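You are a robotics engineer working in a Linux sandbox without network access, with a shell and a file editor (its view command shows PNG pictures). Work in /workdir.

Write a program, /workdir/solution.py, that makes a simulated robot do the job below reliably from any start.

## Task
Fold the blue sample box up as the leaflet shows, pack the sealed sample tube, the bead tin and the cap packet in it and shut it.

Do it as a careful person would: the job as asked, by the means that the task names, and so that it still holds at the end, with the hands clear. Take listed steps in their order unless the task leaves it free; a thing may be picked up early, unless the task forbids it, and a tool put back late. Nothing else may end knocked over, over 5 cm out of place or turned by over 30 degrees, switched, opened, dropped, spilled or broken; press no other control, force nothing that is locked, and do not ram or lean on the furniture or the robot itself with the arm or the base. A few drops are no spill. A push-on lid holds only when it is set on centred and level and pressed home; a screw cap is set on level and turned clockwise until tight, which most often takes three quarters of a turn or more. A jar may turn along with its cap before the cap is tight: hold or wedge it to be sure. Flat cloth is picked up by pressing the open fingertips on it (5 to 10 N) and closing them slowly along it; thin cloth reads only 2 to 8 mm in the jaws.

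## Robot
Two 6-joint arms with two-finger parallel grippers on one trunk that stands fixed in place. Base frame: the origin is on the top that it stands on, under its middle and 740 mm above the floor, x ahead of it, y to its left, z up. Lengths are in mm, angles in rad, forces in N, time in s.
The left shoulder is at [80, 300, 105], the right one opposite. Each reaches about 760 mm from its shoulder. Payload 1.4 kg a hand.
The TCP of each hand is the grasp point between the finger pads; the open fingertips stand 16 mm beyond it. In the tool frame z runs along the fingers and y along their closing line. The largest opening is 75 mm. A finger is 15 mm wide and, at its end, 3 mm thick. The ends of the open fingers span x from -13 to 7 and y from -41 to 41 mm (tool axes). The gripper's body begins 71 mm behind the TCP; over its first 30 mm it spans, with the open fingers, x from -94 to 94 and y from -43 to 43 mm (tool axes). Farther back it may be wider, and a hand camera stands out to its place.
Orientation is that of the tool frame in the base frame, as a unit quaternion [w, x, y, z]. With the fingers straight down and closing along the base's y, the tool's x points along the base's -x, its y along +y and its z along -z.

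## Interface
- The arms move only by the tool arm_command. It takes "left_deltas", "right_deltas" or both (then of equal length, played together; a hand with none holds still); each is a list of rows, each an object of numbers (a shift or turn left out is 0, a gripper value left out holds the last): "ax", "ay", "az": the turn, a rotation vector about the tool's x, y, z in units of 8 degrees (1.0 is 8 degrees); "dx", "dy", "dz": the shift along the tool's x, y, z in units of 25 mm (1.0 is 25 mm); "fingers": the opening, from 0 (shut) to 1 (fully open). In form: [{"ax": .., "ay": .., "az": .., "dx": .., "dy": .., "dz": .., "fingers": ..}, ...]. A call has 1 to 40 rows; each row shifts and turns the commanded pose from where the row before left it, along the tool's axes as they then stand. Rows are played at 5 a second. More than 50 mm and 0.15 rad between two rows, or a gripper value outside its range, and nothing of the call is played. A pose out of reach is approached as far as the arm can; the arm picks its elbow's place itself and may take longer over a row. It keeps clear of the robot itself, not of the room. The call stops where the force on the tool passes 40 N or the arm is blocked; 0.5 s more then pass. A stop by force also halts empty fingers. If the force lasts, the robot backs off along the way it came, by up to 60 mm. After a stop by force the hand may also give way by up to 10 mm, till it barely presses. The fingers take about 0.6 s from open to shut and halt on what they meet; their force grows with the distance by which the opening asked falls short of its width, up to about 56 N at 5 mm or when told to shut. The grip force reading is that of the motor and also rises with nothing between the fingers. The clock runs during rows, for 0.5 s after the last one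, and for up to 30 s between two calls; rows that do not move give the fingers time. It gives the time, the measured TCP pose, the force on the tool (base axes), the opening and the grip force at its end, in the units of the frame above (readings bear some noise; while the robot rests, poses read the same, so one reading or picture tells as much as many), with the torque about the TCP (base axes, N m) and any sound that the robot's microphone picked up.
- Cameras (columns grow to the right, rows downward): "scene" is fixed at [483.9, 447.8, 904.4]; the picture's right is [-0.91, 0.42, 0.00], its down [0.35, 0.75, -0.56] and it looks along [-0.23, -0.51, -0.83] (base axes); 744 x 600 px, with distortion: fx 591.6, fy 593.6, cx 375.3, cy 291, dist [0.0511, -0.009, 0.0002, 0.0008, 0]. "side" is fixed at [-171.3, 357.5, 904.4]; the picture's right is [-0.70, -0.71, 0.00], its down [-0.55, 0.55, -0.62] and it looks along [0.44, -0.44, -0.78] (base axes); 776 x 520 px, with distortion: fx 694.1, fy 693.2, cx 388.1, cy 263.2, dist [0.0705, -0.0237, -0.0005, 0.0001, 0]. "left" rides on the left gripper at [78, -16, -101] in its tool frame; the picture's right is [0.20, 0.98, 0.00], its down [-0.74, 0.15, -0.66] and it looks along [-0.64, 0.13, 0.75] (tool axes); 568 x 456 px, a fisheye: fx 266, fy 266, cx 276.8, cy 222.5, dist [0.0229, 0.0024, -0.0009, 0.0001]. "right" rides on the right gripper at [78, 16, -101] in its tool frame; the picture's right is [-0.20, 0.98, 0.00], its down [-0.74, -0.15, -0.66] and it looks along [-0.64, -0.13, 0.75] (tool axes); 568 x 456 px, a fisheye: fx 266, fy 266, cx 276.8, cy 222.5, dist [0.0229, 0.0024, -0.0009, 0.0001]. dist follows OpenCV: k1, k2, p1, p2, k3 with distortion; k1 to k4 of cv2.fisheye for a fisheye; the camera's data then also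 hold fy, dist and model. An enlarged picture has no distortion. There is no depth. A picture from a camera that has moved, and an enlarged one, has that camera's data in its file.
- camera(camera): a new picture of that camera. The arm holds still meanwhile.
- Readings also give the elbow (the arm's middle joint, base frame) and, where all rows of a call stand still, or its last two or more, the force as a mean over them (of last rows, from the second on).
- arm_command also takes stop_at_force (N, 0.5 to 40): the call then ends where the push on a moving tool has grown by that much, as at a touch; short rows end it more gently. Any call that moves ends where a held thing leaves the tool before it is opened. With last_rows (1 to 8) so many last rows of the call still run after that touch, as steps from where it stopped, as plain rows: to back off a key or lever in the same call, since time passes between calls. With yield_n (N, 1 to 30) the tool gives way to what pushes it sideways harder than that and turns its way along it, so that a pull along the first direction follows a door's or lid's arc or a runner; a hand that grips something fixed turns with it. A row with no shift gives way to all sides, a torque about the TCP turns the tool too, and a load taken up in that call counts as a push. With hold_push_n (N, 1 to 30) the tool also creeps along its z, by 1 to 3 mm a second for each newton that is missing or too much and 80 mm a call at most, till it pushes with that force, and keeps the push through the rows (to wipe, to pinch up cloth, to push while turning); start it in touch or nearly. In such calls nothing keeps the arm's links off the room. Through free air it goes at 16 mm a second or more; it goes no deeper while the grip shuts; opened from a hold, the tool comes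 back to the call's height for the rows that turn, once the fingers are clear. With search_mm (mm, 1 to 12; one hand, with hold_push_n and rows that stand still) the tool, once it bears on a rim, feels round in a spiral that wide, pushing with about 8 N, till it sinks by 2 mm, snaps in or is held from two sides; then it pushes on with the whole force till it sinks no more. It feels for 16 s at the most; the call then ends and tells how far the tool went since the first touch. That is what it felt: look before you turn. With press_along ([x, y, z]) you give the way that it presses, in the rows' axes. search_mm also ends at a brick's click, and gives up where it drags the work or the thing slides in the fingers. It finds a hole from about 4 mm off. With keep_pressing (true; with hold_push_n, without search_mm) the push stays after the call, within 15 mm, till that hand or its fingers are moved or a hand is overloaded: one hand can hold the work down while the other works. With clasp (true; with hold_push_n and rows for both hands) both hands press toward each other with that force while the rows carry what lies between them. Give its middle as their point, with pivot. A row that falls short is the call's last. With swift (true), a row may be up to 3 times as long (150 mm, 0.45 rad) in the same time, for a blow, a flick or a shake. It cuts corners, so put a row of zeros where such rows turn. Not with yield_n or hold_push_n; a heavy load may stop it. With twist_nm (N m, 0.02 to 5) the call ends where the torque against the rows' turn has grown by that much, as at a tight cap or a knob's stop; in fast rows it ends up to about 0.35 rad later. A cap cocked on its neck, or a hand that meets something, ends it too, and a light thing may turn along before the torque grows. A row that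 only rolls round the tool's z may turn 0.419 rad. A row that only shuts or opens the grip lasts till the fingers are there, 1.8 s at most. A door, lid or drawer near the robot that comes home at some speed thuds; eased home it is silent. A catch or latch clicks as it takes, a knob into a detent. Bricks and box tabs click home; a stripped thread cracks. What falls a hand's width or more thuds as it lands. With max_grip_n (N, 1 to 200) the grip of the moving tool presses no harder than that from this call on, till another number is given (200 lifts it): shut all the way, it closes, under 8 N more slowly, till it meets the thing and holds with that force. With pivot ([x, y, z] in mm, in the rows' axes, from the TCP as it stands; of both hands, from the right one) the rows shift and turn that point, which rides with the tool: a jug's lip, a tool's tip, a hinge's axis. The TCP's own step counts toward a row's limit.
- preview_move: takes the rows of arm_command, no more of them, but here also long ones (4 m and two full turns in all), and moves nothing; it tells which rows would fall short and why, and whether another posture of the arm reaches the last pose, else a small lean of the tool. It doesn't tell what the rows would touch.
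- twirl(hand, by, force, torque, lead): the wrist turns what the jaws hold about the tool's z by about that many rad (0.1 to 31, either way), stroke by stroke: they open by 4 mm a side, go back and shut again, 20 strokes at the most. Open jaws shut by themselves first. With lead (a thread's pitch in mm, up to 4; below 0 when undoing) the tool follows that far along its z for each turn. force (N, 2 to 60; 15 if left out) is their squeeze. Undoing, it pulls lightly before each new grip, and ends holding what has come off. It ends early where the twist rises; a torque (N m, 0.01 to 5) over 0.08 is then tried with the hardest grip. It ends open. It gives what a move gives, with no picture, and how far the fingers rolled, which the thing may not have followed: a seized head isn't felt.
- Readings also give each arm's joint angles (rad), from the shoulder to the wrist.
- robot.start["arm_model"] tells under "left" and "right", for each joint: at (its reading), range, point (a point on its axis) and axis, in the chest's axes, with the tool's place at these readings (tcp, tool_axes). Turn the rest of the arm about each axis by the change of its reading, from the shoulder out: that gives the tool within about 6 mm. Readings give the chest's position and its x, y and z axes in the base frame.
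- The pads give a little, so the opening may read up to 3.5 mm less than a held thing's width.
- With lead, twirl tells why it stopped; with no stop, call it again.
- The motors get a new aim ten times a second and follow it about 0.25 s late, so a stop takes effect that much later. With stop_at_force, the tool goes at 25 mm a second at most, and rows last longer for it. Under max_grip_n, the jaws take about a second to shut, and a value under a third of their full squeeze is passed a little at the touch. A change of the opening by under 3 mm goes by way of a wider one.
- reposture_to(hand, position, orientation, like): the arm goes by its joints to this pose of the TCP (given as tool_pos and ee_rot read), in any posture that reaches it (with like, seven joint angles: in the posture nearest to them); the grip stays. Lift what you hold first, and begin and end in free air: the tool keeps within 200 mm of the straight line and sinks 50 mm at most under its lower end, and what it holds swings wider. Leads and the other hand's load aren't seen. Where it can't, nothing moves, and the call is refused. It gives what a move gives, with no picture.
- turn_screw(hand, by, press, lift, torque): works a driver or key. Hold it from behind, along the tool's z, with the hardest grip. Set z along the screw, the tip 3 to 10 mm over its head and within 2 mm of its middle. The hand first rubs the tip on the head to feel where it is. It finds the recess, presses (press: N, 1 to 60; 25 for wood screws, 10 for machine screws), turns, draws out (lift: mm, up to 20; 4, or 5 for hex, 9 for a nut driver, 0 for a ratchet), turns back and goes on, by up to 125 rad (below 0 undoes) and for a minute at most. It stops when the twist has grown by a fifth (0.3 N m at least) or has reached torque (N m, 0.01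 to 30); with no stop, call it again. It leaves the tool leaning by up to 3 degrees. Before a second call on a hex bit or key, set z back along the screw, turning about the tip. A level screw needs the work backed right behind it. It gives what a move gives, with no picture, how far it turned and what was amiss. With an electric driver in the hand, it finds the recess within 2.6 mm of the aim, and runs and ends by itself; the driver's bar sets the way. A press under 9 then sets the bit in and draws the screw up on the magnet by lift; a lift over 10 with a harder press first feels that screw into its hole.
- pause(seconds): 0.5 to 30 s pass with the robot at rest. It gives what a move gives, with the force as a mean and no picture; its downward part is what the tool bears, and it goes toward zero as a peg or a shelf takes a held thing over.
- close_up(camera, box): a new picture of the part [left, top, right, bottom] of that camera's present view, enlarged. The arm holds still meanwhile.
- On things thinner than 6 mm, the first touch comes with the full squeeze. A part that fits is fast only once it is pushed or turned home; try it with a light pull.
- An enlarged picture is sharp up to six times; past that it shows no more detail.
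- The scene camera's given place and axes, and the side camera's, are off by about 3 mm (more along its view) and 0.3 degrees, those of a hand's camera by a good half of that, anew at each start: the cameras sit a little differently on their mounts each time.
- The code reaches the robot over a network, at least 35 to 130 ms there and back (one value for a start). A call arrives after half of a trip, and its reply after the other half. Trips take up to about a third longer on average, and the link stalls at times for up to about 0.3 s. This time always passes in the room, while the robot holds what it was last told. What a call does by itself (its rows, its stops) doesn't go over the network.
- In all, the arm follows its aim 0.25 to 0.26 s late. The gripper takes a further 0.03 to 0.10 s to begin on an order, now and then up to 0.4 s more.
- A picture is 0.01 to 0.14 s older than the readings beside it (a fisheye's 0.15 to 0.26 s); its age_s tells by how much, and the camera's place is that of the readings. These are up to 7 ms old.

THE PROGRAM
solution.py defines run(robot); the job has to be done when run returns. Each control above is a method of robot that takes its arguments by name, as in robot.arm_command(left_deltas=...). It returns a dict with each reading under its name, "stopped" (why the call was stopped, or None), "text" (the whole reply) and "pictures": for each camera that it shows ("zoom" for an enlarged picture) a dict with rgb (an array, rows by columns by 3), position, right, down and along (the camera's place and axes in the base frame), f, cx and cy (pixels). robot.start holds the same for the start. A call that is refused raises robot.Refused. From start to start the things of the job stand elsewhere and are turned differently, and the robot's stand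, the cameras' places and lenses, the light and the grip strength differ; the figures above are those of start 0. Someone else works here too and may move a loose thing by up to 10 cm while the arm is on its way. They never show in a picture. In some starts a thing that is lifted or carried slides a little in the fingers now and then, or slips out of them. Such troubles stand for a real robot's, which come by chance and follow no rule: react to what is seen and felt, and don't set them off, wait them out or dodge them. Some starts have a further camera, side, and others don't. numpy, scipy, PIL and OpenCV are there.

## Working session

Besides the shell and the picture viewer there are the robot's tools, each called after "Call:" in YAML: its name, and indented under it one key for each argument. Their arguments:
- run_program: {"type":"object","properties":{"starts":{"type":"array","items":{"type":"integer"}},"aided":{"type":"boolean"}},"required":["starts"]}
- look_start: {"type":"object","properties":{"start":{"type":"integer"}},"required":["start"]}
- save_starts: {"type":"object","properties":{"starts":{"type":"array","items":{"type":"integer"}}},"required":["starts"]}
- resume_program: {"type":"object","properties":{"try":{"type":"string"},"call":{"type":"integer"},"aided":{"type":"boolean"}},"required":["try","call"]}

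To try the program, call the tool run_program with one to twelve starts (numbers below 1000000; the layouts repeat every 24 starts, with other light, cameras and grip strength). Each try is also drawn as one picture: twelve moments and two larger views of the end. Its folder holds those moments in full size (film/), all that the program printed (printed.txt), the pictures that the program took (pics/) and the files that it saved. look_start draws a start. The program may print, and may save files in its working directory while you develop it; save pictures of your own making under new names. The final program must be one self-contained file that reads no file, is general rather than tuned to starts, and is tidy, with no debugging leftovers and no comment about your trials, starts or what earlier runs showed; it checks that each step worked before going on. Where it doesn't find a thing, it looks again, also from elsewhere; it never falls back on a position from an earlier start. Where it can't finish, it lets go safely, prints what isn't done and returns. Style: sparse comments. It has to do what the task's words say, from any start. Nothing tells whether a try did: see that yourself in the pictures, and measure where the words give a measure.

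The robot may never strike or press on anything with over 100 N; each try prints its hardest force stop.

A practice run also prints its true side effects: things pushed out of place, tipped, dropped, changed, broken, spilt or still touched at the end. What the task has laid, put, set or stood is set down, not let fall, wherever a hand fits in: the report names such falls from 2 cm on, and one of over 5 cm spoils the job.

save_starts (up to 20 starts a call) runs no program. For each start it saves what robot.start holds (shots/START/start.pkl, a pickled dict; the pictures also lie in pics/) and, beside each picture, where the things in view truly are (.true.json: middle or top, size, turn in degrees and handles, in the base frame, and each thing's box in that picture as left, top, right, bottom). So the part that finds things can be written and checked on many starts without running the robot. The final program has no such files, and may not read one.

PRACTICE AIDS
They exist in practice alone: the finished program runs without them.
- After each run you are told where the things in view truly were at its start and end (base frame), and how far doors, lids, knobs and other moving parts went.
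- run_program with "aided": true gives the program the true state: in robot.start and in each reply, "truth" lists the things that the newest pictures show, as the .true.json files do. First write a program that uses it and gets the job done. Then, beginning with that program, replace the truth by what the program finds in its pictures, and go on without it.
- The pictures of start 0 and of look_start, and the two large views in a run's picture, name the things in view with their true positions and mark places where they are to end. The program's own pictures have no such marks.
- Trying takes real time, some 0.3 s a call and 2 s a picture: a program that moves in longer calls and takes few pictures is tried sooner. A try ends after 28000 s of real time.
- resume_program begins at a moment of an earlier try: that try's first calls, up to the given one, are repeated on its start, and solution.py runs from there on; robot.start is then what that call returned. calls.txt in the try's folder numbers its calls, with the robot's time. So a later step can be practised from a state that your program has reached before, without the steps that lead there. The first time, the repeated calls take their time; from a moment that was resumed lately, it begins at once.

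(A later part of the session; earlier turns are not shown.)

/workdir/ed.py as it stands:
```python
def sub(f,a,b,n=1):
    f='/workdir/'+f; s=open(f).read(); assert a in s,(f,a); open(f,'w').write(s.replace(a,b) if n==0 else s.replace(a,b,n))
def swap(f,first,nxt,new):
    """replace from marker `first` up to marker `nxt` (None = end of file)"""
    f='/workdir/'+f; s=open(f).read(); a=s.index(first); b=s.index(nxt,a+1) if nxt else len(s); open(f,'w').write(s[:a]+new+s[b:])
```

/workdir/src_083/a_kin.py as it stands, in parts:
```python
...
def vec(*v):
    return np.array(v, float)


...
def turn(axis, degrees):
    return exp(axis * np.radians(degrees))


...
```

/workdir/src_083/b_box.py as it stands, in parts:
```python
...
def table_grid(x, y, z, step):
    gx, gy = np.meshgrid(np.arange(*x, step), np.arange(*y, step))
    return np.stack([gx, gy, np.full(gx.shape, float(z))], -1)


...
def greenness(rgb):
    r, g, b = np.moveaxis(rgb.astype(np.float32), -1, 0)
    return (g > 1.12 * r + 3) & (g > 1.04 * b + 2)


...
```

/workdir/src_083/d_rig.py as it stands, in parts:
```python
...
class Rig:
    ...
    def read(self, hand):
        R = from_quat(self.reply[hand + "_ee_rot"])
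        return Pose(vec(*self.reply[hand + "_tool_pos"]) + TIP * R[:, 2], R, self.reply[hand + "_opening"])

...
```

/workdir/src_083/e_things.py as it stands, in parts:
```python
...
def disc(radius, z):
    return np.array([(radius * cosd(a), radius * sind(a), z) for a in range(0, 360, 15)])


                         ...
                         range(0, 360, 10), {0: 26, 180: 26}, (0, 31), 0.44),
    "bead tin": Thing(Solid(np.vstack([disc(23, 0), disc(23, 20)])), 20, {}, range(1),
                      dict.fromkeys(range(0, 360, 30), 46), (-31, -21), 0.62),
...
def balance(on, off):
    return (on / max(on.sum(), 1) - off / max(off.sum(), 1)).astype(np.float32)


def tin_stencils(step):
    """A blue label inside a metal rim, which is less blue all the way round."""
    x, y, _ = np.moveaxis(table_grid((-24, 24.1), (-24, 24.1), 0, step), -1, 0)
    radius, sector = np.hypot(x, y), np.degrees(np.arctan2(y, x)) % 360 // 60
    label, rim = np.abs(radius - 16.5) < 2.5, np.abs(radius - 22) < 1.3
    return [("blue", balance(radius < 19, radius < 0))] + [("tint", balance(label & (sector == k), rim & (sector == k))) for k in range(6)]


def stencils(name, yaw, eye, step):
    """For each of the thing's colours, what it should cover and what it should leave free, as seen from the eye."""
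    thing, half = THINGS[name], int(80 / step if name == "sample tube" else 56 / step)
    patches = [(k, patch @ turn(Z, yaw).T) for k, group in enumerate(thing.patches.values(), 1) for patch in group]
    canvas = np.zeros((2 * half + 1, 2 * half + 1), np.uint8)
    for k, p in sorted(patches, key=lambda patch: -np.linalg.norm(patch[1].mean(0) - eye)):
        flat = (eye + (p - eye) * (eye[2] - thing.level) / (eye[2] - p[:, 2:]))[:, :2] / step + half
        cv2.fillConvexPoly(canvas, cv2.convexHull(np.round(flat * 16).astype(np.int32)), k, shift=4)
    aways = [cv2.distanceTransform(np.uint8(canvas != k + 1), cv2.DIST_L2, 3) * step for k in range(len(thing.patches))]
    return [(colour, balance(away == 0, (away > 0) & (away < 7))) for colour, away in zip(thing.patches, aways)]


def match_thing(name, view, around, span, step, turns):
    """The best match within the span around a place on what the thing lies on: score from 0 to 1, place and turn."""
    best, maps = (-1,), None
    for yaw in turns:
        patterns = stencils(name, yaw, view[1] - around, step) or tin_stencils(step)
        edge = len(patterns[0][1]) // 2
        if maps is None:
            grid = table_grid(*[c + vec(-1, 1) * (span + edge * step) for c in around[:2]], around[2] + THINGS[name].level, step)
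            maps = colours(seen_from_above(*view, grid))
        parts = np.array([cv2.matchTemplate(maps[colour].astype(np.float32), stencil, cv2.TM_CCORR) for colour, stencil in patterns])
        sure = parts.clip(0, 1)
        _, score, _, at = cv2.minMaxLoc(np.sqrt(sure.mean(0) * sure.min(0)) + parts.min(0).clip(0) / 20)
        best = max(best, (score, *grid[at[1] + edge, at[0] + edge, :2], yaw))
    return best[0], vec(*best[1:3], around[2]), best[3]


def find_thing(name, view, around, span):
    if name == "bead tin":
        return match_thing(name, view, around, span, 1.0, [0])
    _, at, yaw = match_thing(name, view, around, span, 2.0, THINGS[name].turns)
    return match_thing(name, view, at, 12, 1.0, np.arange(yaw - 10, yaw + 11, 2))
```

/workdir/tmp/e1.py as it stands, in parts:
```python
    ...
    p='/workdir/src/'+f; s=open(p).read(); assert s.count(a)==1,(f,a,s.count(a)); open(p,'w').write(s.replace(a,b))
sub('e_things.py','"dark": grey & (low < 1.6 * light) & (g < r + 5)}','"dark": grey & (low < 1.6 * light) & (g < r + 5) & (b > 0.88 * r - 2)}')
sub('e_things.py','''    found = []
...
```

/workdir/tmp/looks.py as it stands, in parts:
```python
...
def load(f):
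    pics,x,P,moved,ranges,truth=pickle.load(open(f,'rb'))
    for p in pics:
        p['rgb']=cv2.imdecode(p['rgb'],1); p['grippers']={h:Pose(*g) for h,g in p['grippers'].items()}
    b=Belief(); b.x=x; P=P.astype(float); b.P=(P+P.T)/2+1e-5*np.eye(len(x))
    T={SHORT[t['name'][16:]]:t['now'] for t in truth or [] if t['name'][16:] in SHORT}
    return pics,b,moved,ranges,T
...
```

Call:
run_program:
  starts: [108,132]
  aided: true

```text
start 108: the program ran to its end; ended at 338 s after 191 calls; force stops 0; side effects: none; picture: runs/084_start108/film.png
truly, at the start (base frame, mm): blue sample box middle [309.0, -206.0, 2.0], turned -172.0 degrees; sealed sample tube middle [333.0, 35.0, 21.0], turned 164.0 degrees; blue sample box inside top [309.0, -208.0, 3.0], turned -172.0 degrees; bead tin middle [399.0, 116.0, 18.0], turned 164.0 degrees; cap packet middle [318.0, 139.0, 18.0], turned 168.0 degrees; blue sample box left back ear middle [424.0, -281.0, 2.0], turned to 0.0 degrees (shut 90.0, open 0.0); blue sample box left lid wing middle [427.0, -370.0, 2.0], turned to 0.0 degrees (shut 90.0, open 0.0); blue sample box back wall middle [322.0, -296.0, 2.0], turned to -0.0 degrees (shut 90.0, open 0.0); blue sample box lid middle [335.0, -381.0, 2.0], turned to 0.0 degrees (shut 90.0, open 0.0); blue sample box left side middle [411.0, -192.0, 2.0], turned to 0.0 degrees (shut 90.0, open 0.0); blue sample box lid flap middle [346.0, -461.0, 2.0], turned to 0.0 degrees (shut 90.0, open 0.0); blue sample box right back ear middle [220.0, -311.0, 2.0], turned to 0.0 degrees (shut 90.0, open 0.0); blue sample box right lid wing middle [243.0, -397.0, 2.0], turned to 0.0 degrees (shut 90.0, open 0.0); blue sample box left front ear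 middle [398.0, -100.0, 2.0], turned to -0.0 degrees (shut 90.0, open 0.0); blue sample box right side middle [207.0, -221.0, 2.0], turned to 0.0 degrees (shut 90.0, open 0.0); blue sample box front wall middle [296.0, -117.0, 2.0], turned to -0.0 degrees (shut 90.0, open 0.0)
truly, at the end (base frame, mm): blue sample box middle [288.0, -211.0, 2.0], turned 180.0 degrees; sealed sample tube middle [333.0, 35.0, 21.0], turned 164.0 degrees; blue sample box inside top [288.0, -213.0, 3.0], turned 180.0 degrees; bead tin middle [399.0, 116.0, 18.0], turned 164.0 degrees; cap packet middle [318.0, 139.0, 18.0], turned 168.0 degrees; blue sample box left front ear middle [348.0, -143.0, 28.0], turned to 83.7 degrees (shut 90.0, open 0.0); blue sample box front wall middle [288.0, -121.0, 2.0], turned to 0.0 degrees (shut 90.0, open 0.0); blue sample box back wall middle [288.0, -302.0, 2.0], turned to -0.1 degrees (shut 90.0, open 0.0); blue sample box wall top middle [288.0, -96.0, 2.0], turned to 0.1 degrees (shut 90.0, open 0.0); blue sample box lid middle [288.0, -388.0, 2.0], turned to 0.2 degrees (shut 90.0, open 0.0); blue sample box inner wall middle [288.0, -71.0, 2.0], turned to 0.4 degrees (shut 90.0, open 0.0); blue sample box left back ear middle [350.0, -277.0, 28.0], turned to 89.7 degrees (shut 90.0, open 0.0); blue sample box right back ear middle [227.0, -277.0, 27.0], turned to 88.8 degrees (shut 90.0, open 0.0); blue sample box right front ear middle [230.0, -142.0, 27.0], turned to 82.6 degrees (shut 90.0, open 0.0); blue sample box left lid wing middle [381.0, -390.0, 2.0], turned to 0.3 degrees (shut 90.0, open 0.0); blue sample box right lid wing middle [195.0, -390.0, 2.0], turned to 0.3 degrees (shut 90.0, open 0.0)
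truly, parts that move: blue sample box left back ear turns from 90 (shut) to 0 (open) degrees: 0 at the start, -17.9 to 157 on the way, 89.7 at the end; blue sample box left lid wing turns from 90 (shut) to 0 (open) degrees: 0 at the start, 0 to 0.3 on the way, 0.3 at the end; blue sample box back wall turns from 90 (shut) to 0 (open) degrees: -0 at the start, -0.2 to 0.5 on the way, -0.1 at the end; blue sample box lid turns from 90 (shut) to 0 (open) degrees: 0 at the start, -0.1 to 0.7 on the way, 0.2 at the end; blue sample box left side turns from 90 (shut) to 0 (open) degrees: 0 at the start, 0 to 142.5 on the way, 79.5 at the end; blue sample box lid flap turns from 90 (shut) to 0 (open) degrees: 0 at the start, 0 to 0 on the way, -0 at the end; blue sample box right back ear turns from 90 (shut) to 0 (open) degrees: 0 at the start, -24 to 155.5 on the way, 88.8 at the end; blue sample box right lid wing turns from 90 (shut) to 0 (open) degrees: 0 at the start, 0 to 0.3 on the way, 0.3 at the end

start 132: the program ran to its end; ended at 375 s after 202 calls; force stops 1, the hardest at 46 N; side effects: none; picture: runs/084_start132/film.png
truly, at the start (base frame, mm): blue sample box middle [309.0, -206.0, 2.0], turned -172.0 degrees; sealed sample tube middle [333.0, 35.0, 21.0], turned 164.0 degrees; blue sample box inside top [309.0, -208.0, 3.0], turned -172.0 degrees; bead tin middle [399.0, 116.0, 18.0], turned 164.0 degrees; cap packet middle [318.0, 139.0, 18.0], turned 168.0 degrees; blue sample box left back ear middle [424.0, -281.0, 2.0], turned to 0.0 degrees (shut 90.0, open 0.0); blue sample box left lid wing middle [427.0, -370.0, 2.0], turned to 0.0 degrees (shut 90.0, open 0.0); blue sample box back wall middle [322.0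, -296.0, 2.0], turned to -0.0 degrees (shut 90.0, open 0.0); blue sample box lid middle [335.0, -381.0, 2.0], turned to 0.0 degrees (shut 90.0, open 0.0); blue sample box left side middle [411.0, -192.0, 2.0], turned to 0.0 degrees (shut 90.0, open 0.0); blue sample box lid flap middle [346.0, -461.0, 2.0], turned to 0.0 degrees (shut 90.0, open 0.0); blue sample box right back ear middle [220.0, -311.0, 2.0], turned to 0.0 degrees (shut 90.0, open 0.0); blue sample box right lid wing middle [243.0, -397.0, 2.0], turned to 0.0 degrees (shut 90.0, open 0.0); blue sample box left front ear middle [398.0, -100.0, 2.0], turned to -0.0 degrees (shut 90.0, open 0.0); blue sample box right side middle [207.0, -221.0, 2.0], turned to 0.0 degrees (shut 90.0, open 0.0); blue sample box front wall middle [296.0, -117.0, 2.0], turned to -0.0 degrees (shut 90.0, open 0.0)
truly, at the end (base frame, mm): blue sample box middle [293.0, -209.0, 2.0], turned 180.0 degrees; sealed sample tube middle [333.0, 35.0, 21.0], turned 164.0 degrees; blue sample box inside top [293.0, -211.0, 3.0], turned 180.0 degrees; bead tin middle [399.0, 116.0, 18.0], turned 164.0 degrees; cap packet middle [318.0, 139.0, 18.0], turned 168.0 degrees; blue sample box left front ear middle [353.0, -140.0, 28.0], turned to 81.7 degrees (shut 90.0, open 0.0); blue sample box front wall middle [294.0, -118.0, 2.0], turned to 0.0 degrees (shut 90.0, open 0.0); blue sample box back wall middle [293.0, -300.0, 2.0], turned to -0.1 degrees (shut 90.0, open 0.0); blue sample box wall top middle [294.0, -93.0, 2.0], turned to -0.3 degrees (shut 90.0, open 0.0); blue sample box lid middle [292.0, -385.0, 2.0], turned to 0.2 degrees (shut 90.0, open 0.0); blue sample box inner wall middle [294.0, -69.0, 2.0], turned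 to 0.4 degrees (shut 90.0, open 0.0); blue sample box left back ear middle [354.0, -276.0, 27.0], turned to 89.0 degrees (shut 90.0, open 0.0); blue sample box right back ear middle [231.0, -273.0, 27.0], turned to 93.3 degrees (shut 90.0, open 0.0); blue sample box right front ear middle [234.0, -140.0, 28.0], turned to 83.1 degrees (shut 90.0, open 0.0); blue sample box left side middle [379.0, -210.0, 23.0], turned to 79.6 degrees (shut 90.0, open 0.0); blue sample box left lid wing middle [385.0, -389.0, 2.0], turned to 0.2 degrees (shut 90.0, open 0.0)
truly, parts that move: blue sample box left back ear turns from 90 (shut) to 0 (open) degrees: 0 at the start, -26.4 to 155.7 on the way, 89 at the end; blue sample box left lid wing turns from 90 (shut) to 0 (open) degrees: 0 at the start, 0 to 0.2 on the way, 0.2 at the end; blue sample box back wall turns from 90 (shut) to 0 (open) degrees: -0 at the start, -0.1 to 0.2 on the way, -0.1 at the end; blue sample box lid turns from 90 (shut) to 0 (open) degrees: 0 at the start, -0.1 to 0.8 on the way, 0.2 at the end; blue sample box left side turns from 90 (shut) to 0 (open) degrees: 0 at the start, 0 to 145.6 on the way, 79.6 at the end; blue sample box lid flap turns from 90 (shut) to 0 (open) degrees: 0 at the start, 0 to 0 on the way, 0 at the end; blue sample box right back ear turns from 90 (shut) to 0 (open) degrees: 0 at the start, -14 to 163.2 on the way, 93.3 at the end; blue sample box right lid wing turns from 90 (shut) to 0 (open) degrees: 0 at the start, 0 to 0.2 on the way, 0.2 at the end
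```

```bash
cd /workdir; for s in 108 132; do grep -v "^   seen" runs/084_start$s/out.txt | sed -n '/===== turn_ears/,$p' | head -24 | cut -c1-230; echo; done; grep -h -B3 "stopped\|force on" runs/084_start132/out.txt | cut -c1-250 | head; grep -h "hold_down" runs/08[0-2]*/out.txt | grep -o "|[lr] .*" | awk '/F\[/' | grep -o "^|[lr]\|F\[[^]]*\]" | paste - - | awk '{gsub(/[\[\]F]/,""); print $1, int(sqrt($2*$2+$3*$3+$4*$4)/5)*5}' | sort | uniq -c
```

```text
===== turn_ears
216.4 #130 carry:1456 |r [-83. 24.7 63.3] d[-1.5 -0.4 1.3] r[ 0.2 0. -0.2] F[ 0 -1 0] o47.8 g0  
219.1 #132 carry:1458 |r [-83. 26.5 22.8] d[-1.5 1.5 0.8] r[ 0. 0.1 -0.1] F[0 0 1] o2.2 g52 box 240 -200 139 z2 t0 side-=87  
223.7 #133 carry:1462 |r [-157.6 -85. 66.4] d[ 0.4 2.6 -1.1] r[ 0.1 -0.1 -0.1] F[ 1 0 -1] o48.0 g0 box 332 -214 179 z2 t0 side-=82  
station [27] 24.4s [ 334.9 -211.7 -180.6] margin 0.07 crowd 20
226.2 #136 turn_ears:1577 |r [ -1.6 124.8 81.5] d[-1.6 -0.2 1.7] r[ 0.1 -0.1 -0. ] F[-1 1 1] o36.0 g0  
232.4 #137 hold_down:1559 |l [ 0.8 -123. 56.6] d[0.8 0.3 1.1] r[0. 0.2 0.3] F[0 0 1] o74.9 g0  
233.6 #139 hold_down:1561 |l [ 0.2 -100.9 15.6] d[ 0.2 -0.9 -0. ] r[0. 0. 0.2] F[ 0 -1 0] o74.9 g0  
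235.1 #140 hold_down:1562 |l [ 2.8 -104.6 -4.9] d[ 2.8 -4.6 -10.6] r[-1.4 -0.7 0.2] F[ 1 -2 30] o74.9 g0  
235.9 #141 hold_down:1564 |l [ 1.3 -103.8 -2.8] d[ 1.3 -3.8 -8.4] r[-1.4 -0.8 0.2] F[ 3 -4 26] o74.9 g0  
237.1 #142 turn_ear:1589 |r [ 85.7 103.2 67.4] d[ 1.3 -0.8 3. ] r[-0. -0.8 0.3] F[0 0 1] o61.7 g0  
244.4 #146 turn_ear:1595 |r [46.3 38.1 12.3] d[-3. 2.7 0.3] r[0.3 0.2 0.2] F[-1 2 0] o35.8 g0 hind+=155 side+=79  
248.0 #147 wait  
250.3 #148 turn_ear:1598 |r [24.6 95.6 61.8] d[-0.6 0.5 -0.7] r[ 0.3 -0.4 0.2] F[-1 0 0] o35.8 g0 hind+=89 side+=77  
   scan hind+ -40..100 -> 90 true 89
252.5 #151 turn_ear:1589 |r [-85.4 104. 63.2] d[-3.6 -0. -1.1] r[-0.1 0.1 -0.1] F[ 1 -1 0] o62.4 g0  
259.7 #155 turn_ear:1595 |r [-47.7 38.3 12.2] d[2.1 3.1 0.2] r[ 0.7 -0.4 -0.2] F[1 1 0] o36.5 g0 hind-=157 side-=76  
263.3 #156 wait  
265.6 #157 turn_ear:1598 |r [-24.6 94.6 59.9] d[ 1.1 -0.6 -2.6] r[-0.1 -0.1 -0. ] F[1 0 0] o36.5 g0 hind-=90  
   scan hind- -40..100 -> 92 true 90
268.2 #160 let_go:1567 |l [ -0. -122.1 54.2] d[-0. 1.2 -1.3] r[-0.1 -0.1 0.2] F[0 1 0] o74.9 g0  
274.7 #161 park:1237 |l [ 35.5 -635.3 161.4] d[-1.5 1.5 1.4] r[-0.1 0.1 -0.1] F[ 0 -1 0] o74.9 g0  
282.5 #162 carry:1456 |r [-80.4 13.6 62.9] d[1.1 1.6 0.9] r[-0.1 0.2 0.1] F[0 0 0] o47.5 g0  
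285.4 #164 carry:1458 |r [-80.1 12.3 23.3] d[1.4 0.3 1.3] r[-0.1 -0.4 0.2] F[0 1 3] o2.2 g52 box 329 -214 179 z2 t0 side-=86  

===== turn_ears
207.8 #121 carry:1456 |r [-81.5 11.1 63.3] d[-0. -0.9 1.3] r[0. 0.2 0.2] F[0 1 0] o48.1 g0  
210.6 #123 carry:1458 |r [-82. 10.9 23.5] d[-0.5 -1.1 1.5] r[ 0.1 0.2 -0. ] F[-1 0 0] o2.1 g52 box 270 -216 -173 z2 t0 side-=88  
215.3 #124 carry:1462 |r [-145.5 22.8 67.9] d[ 0.4 -1.3 0.4] r[-0.1 -0.3 0.1] F[1 0 0] o48.1 g0 box 333 -209 -180 z2 t0 side-=84  
station [27] 29.6s [ 333.8 -209.2 -179.8] margin 0.06 crowd 19
223.3 #127 turn_ears:1577 |r [ 0.6 125. 80.3] d[0.6 0. 0.4] r[ 0.2 -0.1 -0.4] F[0 0 0] o36.8 g0  
229.5 #128 hold_down:1559 |l [ 1. -123.7 57.5] d[ 1. -0.4 2.1] r[-0.3 0.1 0.2] F[-1 1 0] o75.0 g0  
230.6 #130 hold_down:1561 |l [ 0.6 -100.4 18.2] d[ 0.7 -0.4 2.5] r[-0.2 -0. 0.1] F[0 1 0] o75.0 g0  
232.2 #131 hold_down:1562 |l [ 1.9 -105.6 -3.7] d[ 1.9 -5.6 -9.3] r[-1.3 -0.7 0.2] F[ 2 -4 32] o75.0 g0  
232.9 #132 hold_down:1564 |l [ 1.4 -103.9 1.9] d[ 1.4 -3.9 -3.8] r[-0.9 -0.5 0.2] F[ 1 -6 26] o75.0 g0  
233.9 #133 turn_ear:1589 |r [ 82.7 102.2 65.4] d[ 2.6 -1.8 1.1] r[-0. -0.7 0.3] F[0 0 0] o61.5 g0  
240.7 #137 turn_ear:1595 |r [49.5 36.1 12.4] d[-1. 1.1 0.4] r[0.6 0.4 0.2] F[-1 0 0] o35.5 g0 hind+=163 side+=76  
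244.2 #138 wait  
246.6 #139 turn_ear:1598 |r [27.6 94.9 61.8] d[ 1.1 -0.4 -0.7] r[ 0.2 -0.2 0.2] F[ 0 -1 -1] o35.5 g0 hind+=94  
   scan hind+ -40..100 -> 94 true 94
249.0 #142 turn_ear:1589 |r [-83.7 102.1 65.3] d[-0.4 -1.9 1. ] r[0. 0.3 0. ] F[ 1 0 -1] o61.5 g0  
256.2 #146 turn_ear:1595 |r [-47. 36.6 13.2] d[1.8 1.1 1.2] r[ 0.7 -0.2 -0.2] F[1 0 0] o35.5 g0 hind-=156 side-=78  
259.8 #147 wait  
262.1 #148 turn_ear:1598 |r [-23.5 94.2 62. ] d[ 1.3 -0.9 -0.5] r[-0.1 0.1 -0. ] F[-1 0 -1] o35.5 g0 hind-=89  
   scan hind- -40..100 -> 91 true 89
264.7 #151 let_go:1567 |l [ -0.8 -123.6 54.4] d[-0.8 -0.4 -1.1] r[-0.4 0.1 0.1] F[0 1 0] o75.0 g0 box 333 -210 -180 z2 t0  
271.2 #152 park:1237 |l [ 25.8 -635.3 159.8] d[-1.2 -0.5 -0.2] r[-0.2 0.1 -0.2] F[-1 -1 1] o75.0 g0  
278.4 #153 carry:1456 |r [-80.8 11.5 63.7] d[ 0.7 -0.5 1.7] r[-0.1 -0. 0.1] F[-1 -1 1] o47.5 g0  
281.5 #155 carry:1458 |r [-80.7 11.1 22.9] d[ 0.8 -0.9 0.9] r[-0.1 0.1 -0.1] F[0 0 1] o2.1 g52 box 333 -209 180 z2 t0 side-=87  

   seen le,sc,si 0.40 bare 0.07 [ 295.7 -209.5 -180.4]  !side- 79(84)
   seen le,sc,si 0.41 bare 0.07 [ 295.7 -209.5 -180.4]  !side- 79(84)
   seen le,sc,si,sc,si 0.53 bare 0.06 [ 295.6 -209.5 -180.4]  !side- 80(84)
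326.4 #179 turn_ear:1595 |l [-99.2 -81.8 67.2] d[0. 0. 0.] r[0. 0. 0.] F[ 1 -5 13] o35.7 g0 fore-=-2  ['stopped in row 14 (left hand): the force on the tool passed its limit at 46 N (the readings are from after the stop); the commanded pose is now th
TROUBLE turn_ears stopped in row 14 (left hand): the force on the tool passed its limit at 46 N (the readings are from after the stop); the commanded pose is now the me
    146 |l 0
      1 |l 15
     40 |l 20
     39 |l 25
     31 |l 30
      7 |l 35
    265 |r 0
      8 |r 15
     92 |r 20
     36 |r 25
     15 |r 30
      3 |r 35
      1 |r 5
```

```bash
cd /workdir && cat ed.py && cat tmp/lib.py && python - <<'E'
from ed import *
sub('e_things','''def tin_stencils(step):
    """A blue label inside a metal rim, which is less blue all the way round."""
    x, y, _ = np.moveaxis(table_grid((-24, 24.1), (-24, 24.1), 0, step), -1, 0)
    radius, sector = np.hypot(x, y), np.degrees(np.arctan2(y, x)) % 360 // 60
    label, rim = np.abs(radius - 16.5) < 2.5, np.abs(radius - 22) < 1.3
    return [("blue", balance(radius < 19, radius < 0))] + [("tint", balance(label & (sector == k), rim & (sector == k))) for k in range(6)]
''','''def tin_stencils():
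    """The tin shows a blue label inside a metal rim, which is less blue all the way round, or in glare a pale disc."""
    x, y, _ = np.moveaxis(table_grid((-29, 29.1), (-29, 29.1), 0, 1), -1, 0)
    radius, sectors = np.hypot(x, y), [np.degrees(np.arctan2(y, x)) % 360 // 60 == k for k in range(6)]
    label, rim, around = np.abs(radius - 16.5) < 2.5, np.abs(radius - 22) < 1.3, np.abs(radius - 26.5) < 2.5
    return ([("blue", balance(radius < 19, radius < 0))] + [("tint", balance(label & part, rim & part)) for part in sectors],
            [("pale", balance((radius > 14) & (radius < 22) & part, around & part)) for part in sectors])
''')
sub('e_things','''def match_thing(name, view, around, span, step, turns):
    """The best match within the span around a place on what the thing lies on: score from 0 to 1, place and turn."""
    best, maps = (-1,), None
    for yaw in turns:
        patterns = stencils(name, yaw, view[1] - around, step) or tin_stencils(step)
''','''def match_thing(name, view, around, span, step, turns):
    """The best match within the span around a place on what the thing lies on: score from 0 to 1, place and turn."""
    best, maps = (-1,), None
    looks = [(yaw, stencils(name, yaw, view[1] - around, step)) for yaw in turns] or product([0], tin_stencils())
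    for yaw, patterns in looks:
''')
sub('e_things','''    if name == "bead tin":
        return match_thing(name, view, around, span, 1.0, [0])''','''    if name == "bead tin":
        return match_thing(name, view, around, span, 1.0, [])''')
sub('e_things','{}, range(1),','{}, range(0),')
E
cat > tmp/tin3.py <<'E'
import glob,pickle,json,sys
exec(''.join(open(f).read() for f in sorted(glob.glob('/workdir/src/[a-y]_*.py'))))
np.set_printoptions(precision=1, suppress=True, linewidth=200)
both=tin_stencils()
def sc(view,around,span):
    global tin_stencils
    out=[]
    for k in (0,1):
        tin_stencils=lambda: [both[k]]
        out.append(find_thing('bead tin',view,around,span))
    return out
import inspect
rows=[]
for f in sorted(glob.glob('/workdir/runs/0[78]*/find*.pkl')):
    name,view,around,span,truth=pickle.load(open(f,'rb'))
    T=[t for t in truth or [] if t['name']=='bead tin']
    if name!='bead tin': continue
    T=vec(*T[0]['centre']) if T else vec(9999,9999,0)
    a,b=sc(view,around,span)
    rows.append((f[14:],span,a[0],np.linalg.norm((a[1]-T)[:2]),b[0],np.linalg.norm((b[1]-T)[:2])))
print(len(rows))
for r in rows:
    if r[4]>0.3 or r[2]<0.62: print('%s span %d label %.2f err %.0f  glare %.2f err %.0f'%r)
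E
time python tmp/tin3.py | head -90
```

```text
def sub(f,a,b,n=1):
    f='/workdir/'+f; s=open(f).read(); assert a in s,(f,a); open(f,'w').write(s.replace(a,b) if n==0 else s.replace(a,b,n))
def swap(f,first,nxt,new):
    """replace from marker `first` up to marker `nxt` (None = end of file)"""
    f='/workdir/'+f; s=open(f).read(); a=s.index(first); b=s.index(nxt,a+1) if nxt else len(s); open(f,'w').write(s[:a]+new+s[b:])
import glob
exec("".join(open(f).read() for f in sorted(glob.glob('/workdir/src/[a-y]_*.py'))))
import pickle, re, json, time
np.set_printoptions(precision=2, suppress=True, linewidth=200)Traceback (most recent call last):
  File "<stdin>", line 2, in <module>
  File "/workdir/ed.py", line 2, in sub
    f='/workdir/'+f; s=open(f).read(); assert a in s,(f,a); open(f,'w').write(s.replace(a,b) if n==0 else s.replace(a,b,n))
                       ~~~~^^^
FileNotFoundError: [Errno 2] No such file or directory: '/workdir/e_things'
Traceback (most recent call last):
  File "/workdir/tmp/tin3.py", line 4, in <module>
    both=tin_stencils()
TypeError: tin_stencils() missing 1 required positional argument: 'step'

real	0m0.543s
user	0m0.565s
sys	0m0.076s
```

```bash
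cd /workdir && python - <<'E'
from ed import *
F='src/e_things.py'
swap(F,'def tin_stencils(step):','def stencils(','''def tin_stencils():
    """The tin shows a blue label inside a metal rim, which is less blue all the way round, or in glare a pale disc."""
    x, y, _ = np.moveaxis(table_grid((-29, 29.1), (-29, 29.1), 0, 1), -1, 0)
    radius, sectors = np.hypot(x, y), [np.degrees(np.arctan2(y, x)) % 360 // 60 == k for k in range(6)]
    label, rim, around = np.abs(radius - 16.5) < 2.5, np.abs(radius - 22) < 1.3, np.abs(radius - 26.5) < 2.5
    return ([("blue", balance(radius < 19, radius < 0))] + [("tint", balance(label & part, rim & part)) for part in sectors],
            [("pale", balance((radius > 14) & (radius < 22) & part, around & part)) for part in sectors])


''')
sub(F,'''    for yaw in turns:
        patterns = stencils(name, yaw, view[1] - around, step) or tin_stencils(step)
''','''    looks = [(yaw, stencils(name, yaw, view[1] - around, step)) for yaw in turns] or product([0], tin_stencils())
    for yaw, patterns in looks:
''')
sub(F,'''return match_thing(name, view, around, span, 1.0, [0])''','''return match_thing(name, view, around, span, 1.0, [])''')
sub(F,'{}, range(1),','{}, range(0),')
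E
time python tmp/tin3.py | head -90
```

```text
225
075_start26/find343_tin.pkl span 120 label 0.87 err 3  glare 0.48 err 3
075_start27/find430_tin.pkl span 120 label 1.05 err 2  glare 0.33 err 88
075_start28/find397_tin.pkl span 120 label 1.02 err 3  glare 0.39 err 4
075_start32/find337_tin.pkl span 120 label 0.99 err 6  glare 0.43 err 5
075_start32/find364_tin.pkl span 25 label 1.05 err 6  glare 0.58 err 7
075_start33/find314_tin.pkl span 120 label 1.04 err 8  glare 0.40 err 76
075_start39/find453_tin.pkl span 25 label 1.05 err 3  glare 0.42 err 4
075_start40/find328_tin.pkl span 120 label 0.87 err 10  glare 0.50 err 11
075_start47/find429_tin.pkl span 120 label 1.05 err 2  glare 0.44 err 4
075_start47/find446_tin.pkl span 25 label 1.00 err 4  glare 0.57 err 2
080_start48/find384_tin.pkl span 120 label 0.72 err 4  glare 0.97 err 4
080_start53/find444_tin.pkl span 120 label 0.98 err 4  glare 0.47 err 3
080_start53/find492_tin.pkl span 25 label 1.04 err 4  glare 0.31 err 11
080_start59/find523_tin.pkl span 120 label 1.02 err 10  glare 0.48 err 10
080_start59/find542_tin.pkl span 25 label 1.02 err 9  glare 0.42 err 9
080_start60/find456_tin.pkl span 25 label 1.04 err 4  glare 0.75 err 3
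080_start67/find356_tin.pkl span 120 label 1.03 err 5  glare 0.49 err 4
080_start67/find373_tin.pkl span 25 label 0.07 err 47  glare 0.05 err 40
080_start67/find375_tin.pkl span 130 label 1.05 err 3  glare 0.39 err 3
080_start67/find405_tin.pkl span 25 label 1.05 err 2  glare 0.34 err 8
080_start69/find373_tin.pkl span 120 label 1.05 err 5  glare 0.34 err 8
080_start69/find390_tin.pkl span 25 label 1.05 err 5  glare 0.33 err 6
080_start70/find529_tin.pkl span 120 label 1.05 err 10  glare 0.46 err 78
080_start70/find558_tin.pkl span 25 label 0.63 err 8  glare 0.57 err 8
080_start70/find575_tin.pkl span 25 label 1.05 err 4  glare 0.80 err 6
081_start72/find429_tin.pkl span 120 label 0.97 err 8  glare 0.73 err 9
081_start72/find464_tin.pkl span 25 label 1.04 err 5  glare 0.48 err 5
081_start73/find425_tin.pkl span 120 label 1.02 err 7  glare 0.46 err 106
081_start74/find356_tin.pkl span 120 label 0.97 err 1  glare 0.72 err 1
081_start74/find456_tin.pkl span 25 label 1.05 err 6  glare 0.50 err 4
081_start75/find683_tin.pkl span 120 label 1.05 err 9  glare 0.34 err 91
081_start75/find755_tin.pkl span 25 label 1.05 err 10  glare 0.50 err 9
081_start76/find485_tin.pkl span 120 label 1.00 err 7  glare 0.31 err 63
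081_start76/find520_tin.pkl span 25 label 0.98 err 7  glare 0.41 err 7
081_start76/find548_tin.pkl span 25 label 1.03 err 4  glare 0.85 err 5
081_start77/find558_tin.pkl span 25 label 1.04 err 8  glare 0.58 err 7
081_start78/find439_tin.pkl span 120 label 1.02 err 7  glare 0.42 err 7
081_start78/find472_tin.pkl span 25 label 0.25 err 1  glare 0.56 err 2
081_start78/find474_tin.pkl span 130 label 0.98 err 3  glare 0.47 err 4
081_start78/find477_tin.pkl span 25 label 0.22 err 3  glare 0.58 err 2
081_start78/find479_tin.pkl span 130 label 0.95 err 3  glare 0.46 err 4
081_start78/find482_tin.pkl span 25 label 0.24 err 2  glare 0.59 err 2
081_start78/find484_tin.pkl span 130 label 0.92 err 3  glare 0.46 err 4
081_start78/find487_tin.pkl span 25 label 0.23 err 3  glare 0.57 err 2
081_start78/find489_tin.pkl span 130 label 0.94 err 2  glare 0.47 err 4
081_start78/find492_tin.pkl span 25 label 0.24 err 2  glare 0.58 err 2
081_start78/find494_tin.pkl span 130 label 0.90 err 2  glare 0.45 err 4
081_start78/find497_tin.pkl span 25 label 0.25 err 4  glare 0.56 err 3
081_start78/find499_tin.pkl span 130 label 0.90 err 3  glare 0.46 err 4
081_start78/find502_tin.pkl span 25 label 0.24 err 3  glare 0.59 err 2
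081_start78/find504_tin.pkl span 130 label 0.92 err 2  glare 0.46 err 3
081_start78/find507_tin.pkl span 25 label 0.22 err 3  glare 0.59 err 2
081_start78/find515_tin.pkl span 130 label 0.91 err 4  glare 0.47 err 4
081_start78/find518_tin.pkl span 25 label 0.26 err 3  glare 0.58 err 2
081_start78/find520_tin.pkl span 130 label 0.94 err 2  glare 0.45 err 4
081_start78/find523_tin.pkl span 25 label 0.23 err 2  glare 0.59 err 2
081_start78/find525_tin.pkl span 130 label 0.93 err 3  glare 0.45 err 4
081_start78/find528_tin.pkl span 25 label 0.27 err 3  glare 0.57 err 2
081_start78/find530_tin.pkl span 130 label 0.92 err 2  glare 0.47 err 4
081_start78/find533_tin.pkl span 25 label 0.24 err 3  glare 0.60 err 2
081_start78/find535_tin.pkl span 130 label 0.88 err 3  glare 0.45 err 4
081_start78/find538_tin.pkl span 25 label 0.26 err 3  glare 0.58 err 2
081_start78/find540_tin.pkl span 130 label 0.91 err 2  glare 0.45 err 4
081_start78/find543_tin.pkl span 25 label 0.29 err 4  glare 0.58 err 2
081_start78/find545_tin.pkl span 130 label 0.88 err 3  glare 0.45 err 4
081_start78/find548_tin.pkl span 25 label 0.32 err 4  glare 0.55 err 2
081_start78/find550_tin.pkl span 130 label 0.89 err 3  glare 0.48 err 4
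081_start78/find553_tin.pkl span 25 label 0.28 err 5  glare 0.58 err 3
081_start78/find561_tin.pkl span 130 label 0.87 err 3  glare 0.47 err 4
081_start78/find564_tin.pkl span 25 label 0.31 err 4  glare 0.56 err 2
081_start78/find566_tin.pkl span 130 label 0.88 err 3  glare 0.47 err 4
081_start78/find569_tin.pkl span 25 label 0.32 err 4  glare 0.58 err 3
081_start78/find571_tin.pkl span 130 label 0.88 err 3  glare 0.46 err 4
081_start78/find574_tin.pkl span 25 label 0.33 err 4  glare 0.58 err 2
081_start78/find576_tin.pkl span 130 label 0.87 err 3  glare 0.47 err 4
081_start78/find579_tin.pkl span 25 label 0.32 err 3  glare 0.57 err 2
081_start78/find581_tin.pkl span 130 label 0.88 err 3  glare 0.46 err 4
081_start78/find584_tin.pkl span 25 label 0.32 err 4  glare 0.58 err 2
081_start78/find586_tin.pkl span 130 label 0.88 err 3  glare 0.46 err 4
081_start78/find589_tin.pkl span 25 label 0.32 err 3  glare 0.57 err 2
081_start78/find591_tin.pkl span 130 label 0.86 err 3  glare 0.48 err 4
081_start78/find594_tin.pkl span 25 label 0.33 err 3  glare 0.58 err 3
081_start78/find596_tin.pkl span 130 label 0.88 err 2  glare 0.44 err 3
081_start78/find599_tin.pkl span 25 label 0.33 err 3  glare 0.59 err 2
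081_start78/find607_tin.pkl span 130 label 0.86 err 2  glare 0.50 err 4
081_start78/find610_tin.pkl span 25 label 0.36 err 4  glare 0.56 err 3
081_start78/find612_tin.pkl span 130 label 0.86 err 2  glare 0.46 err 2
081_start78/find615_tin.pkl span 25 label 0.37 err 3  glare 0.57 err 2
081_start78/find617_tin.pkl span 130 label 0.85 err 3  glare 0.46 err 4
real	0m6.094s
user	0m5.353s
sys	0m0.531s
```

```bash
cd /workdir && cat > tmp/tin4.py <<'E'
exec(open('/workdir/tmp/lib.py').read())
both=tin_stencils()
data=[]
for f in sorted(glob.glob('/workdir/runs/0[78]*/find*.pkl')):
    name,view,around,span,truth=pickle.load(open(f,'rb'))
    T=[t for t in truth or [] if t['name']=='bead tin']
    if name!='bead tin' or ('081_start78' in f and int(f[-11:-8])>490): continue
    data.append((f[14:],view,around,span,vec(*T[0]['centre']) if T else vec(9999,9999,0)))
for n in ('573_right','575_right','577_right'):
    f='/workdir/runs/083_start123/pics/'+n; d=json.load(open(f+'.json')); d['rgb']=cv2.imread(f+'.png')[...,::-1].copy(); d['camera']='right'
    data.append((n,(d,vec(*d['position']),np.array([d['right'],d['down'],d['along']]).T),vec(292,-50,0),130,vec(292,-50,10)))
old=colours
def variant(k):
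    def c(rgb):
        m=old(rgb); r,g,b=np.moveaxis(rgb.astype(np.float32),-1,0); low=rgb.min(-1).astype(np.float32); light=np.median(low[rgb.max(-1)>0])
        if k==1: m['pale']=m['pale']&(b>0.92*r)
        if k==2: m['pale']=m['pale']&(b>0.97*r)
        if k==3: m['pale']=(low>1.6*light)&(b>0.92*r)&~greenness(rgb)
        if k==4: m['pale']=(low>1.6*light)&~greenness(rgb)
        return m
    return c
res=[]
for f,view,around,span,T in data:
    tin_stencils=lambda:[both[0]]; colours=old
    a=find_thing('bead tin',view,around,span); row=[a[0],np.linalg.norm((a[1]-T)[:2])]
    tin_stencils=lambda:[both[1]]
    for k in range(5):
        colours=variant(k); b=find_thing('bead tin',view,around,span); row+=[b[0],np.linalg.norm((b[1]-T)[:2])]
    res.append(row)
    if a[0]<0.75: print(f,span,np.array(row))
res=np.array(res)
for k in range(5): print(k,'worst false',np.sort(res[res[:,3+2*k]>25,2+2*k])[-4:])
E
python tmp/tin4.py; grep -n "def view" -A14 src/c_belief.py
```

```text
080_start48/find384_tin.pkl 120 [0.72 3.55 0.97 4.02 0.97 4.02 1.04 3.55 0.69 4.49 0.69 4.49]
080_start67/find373_tin.pkl 25 [ 0.07 46.61  0.05 40.32  0.05 40.32  0.05 40.32  0.05 39.78  0.05 39.78]
080_start70/find558_tin.pkl 25 [0.63 8.11 0.57 7.56 0.56 7.56 0.58 9.76 1.   8.91 1.   8.91]
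081_start75/find715_tin.pkl 25 [ 0.7   8.99  0.05 17.38  0.51  9.01  0.51  9.01  0.21 10.01  0.2  10.01]
081_start78/find472_tin.pkl 25 [0.25 1.41 0.56 2.1  0.56 2.1  0.42 2.1  0.42 2.1  0.42 2.1 ]
081_start78/find477_tin.pkl 25 [0.22 3.3  0.58 2.1  0.58 2.1  0.44 1.57 0.42 3.3  0.42 3.3 ]
081_start78/find482_tin.pkl 25 [0.24 1.57 0.59 2.1  0.59 2.1  0.46 2.1  0.42 2.38 0.42 2.38]
081_start78/find487_tin.pkl 25 [0.23 3.3  0.57 2.1  0.57 2.1  0.49 2.1  0.42 2.38 0.42 2.38]
082_start97/find483_tin.pkl 25 [0.61 3.42 0.74 1.28 0.74 1.28 0.74 1.28 0.83 1.28 0.83 1.28]
573_right 130 [  0.2  134.1    0.17 123.94   0.89   4.     0.7    3.     0.89   3.16   0.66   5.1 ]
575_right 130 [  0.4  142.13   0.72   8.06   0.98   8.25   0.85   8.25   0.97   8.25   1.05   7.28]
577_right 130 [  0.19 158.45   0.17 102.     0.86  16.28   0.61  15.56   0.86  16.28   0.99  15.56]
0 worst false [0.43 0.43 0.46 0.46]
1 worst false [0.33 0.33 0.4  0.43]
2 worst false [0.23 0.28 0.33 0.42]
3 worst false [0.36 0.37 0.38 0.4 ]
4 worst false [0.36 0.38 0.4  0.43]
93:    def view(self, pic):
94-        return (pic, *self.camera(pic)[:2])
95-
96-    def robot_hides(self, pic, eye, points):
97-        hidden = np.zeros(len(points), bool)
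98-        rays = points - eye
99-        for hand, (p, R, opening, _) in pic["grippers"].items():
100-            joints, _, p, R = self.true_chain(hand, p, R)
101-            own = hand == pic["camera"]
102-            for solid, at, axes in gripper_parts(hand, p, R, opening)[:-1 if own else None]:
103-                hidden |= solid.hides((eye - at) @ axes, (points - at) @ axes, 2.5 if own else 4)
104-            beads = np.linspace([joints[0] - 80 * Z, *joints[1:4]], joints[1:5], 7).reshape(-1, 3) - eye
105-            t = np.clip(rays @ beads.T / (rays * rays).sum(1)[:, None], 0, 1)
106-            hidden |= (np.linalg.norm(t[..., None] * rays[:, None] - beads, axis=2) < 42).any(1)
107-        return hidden
```

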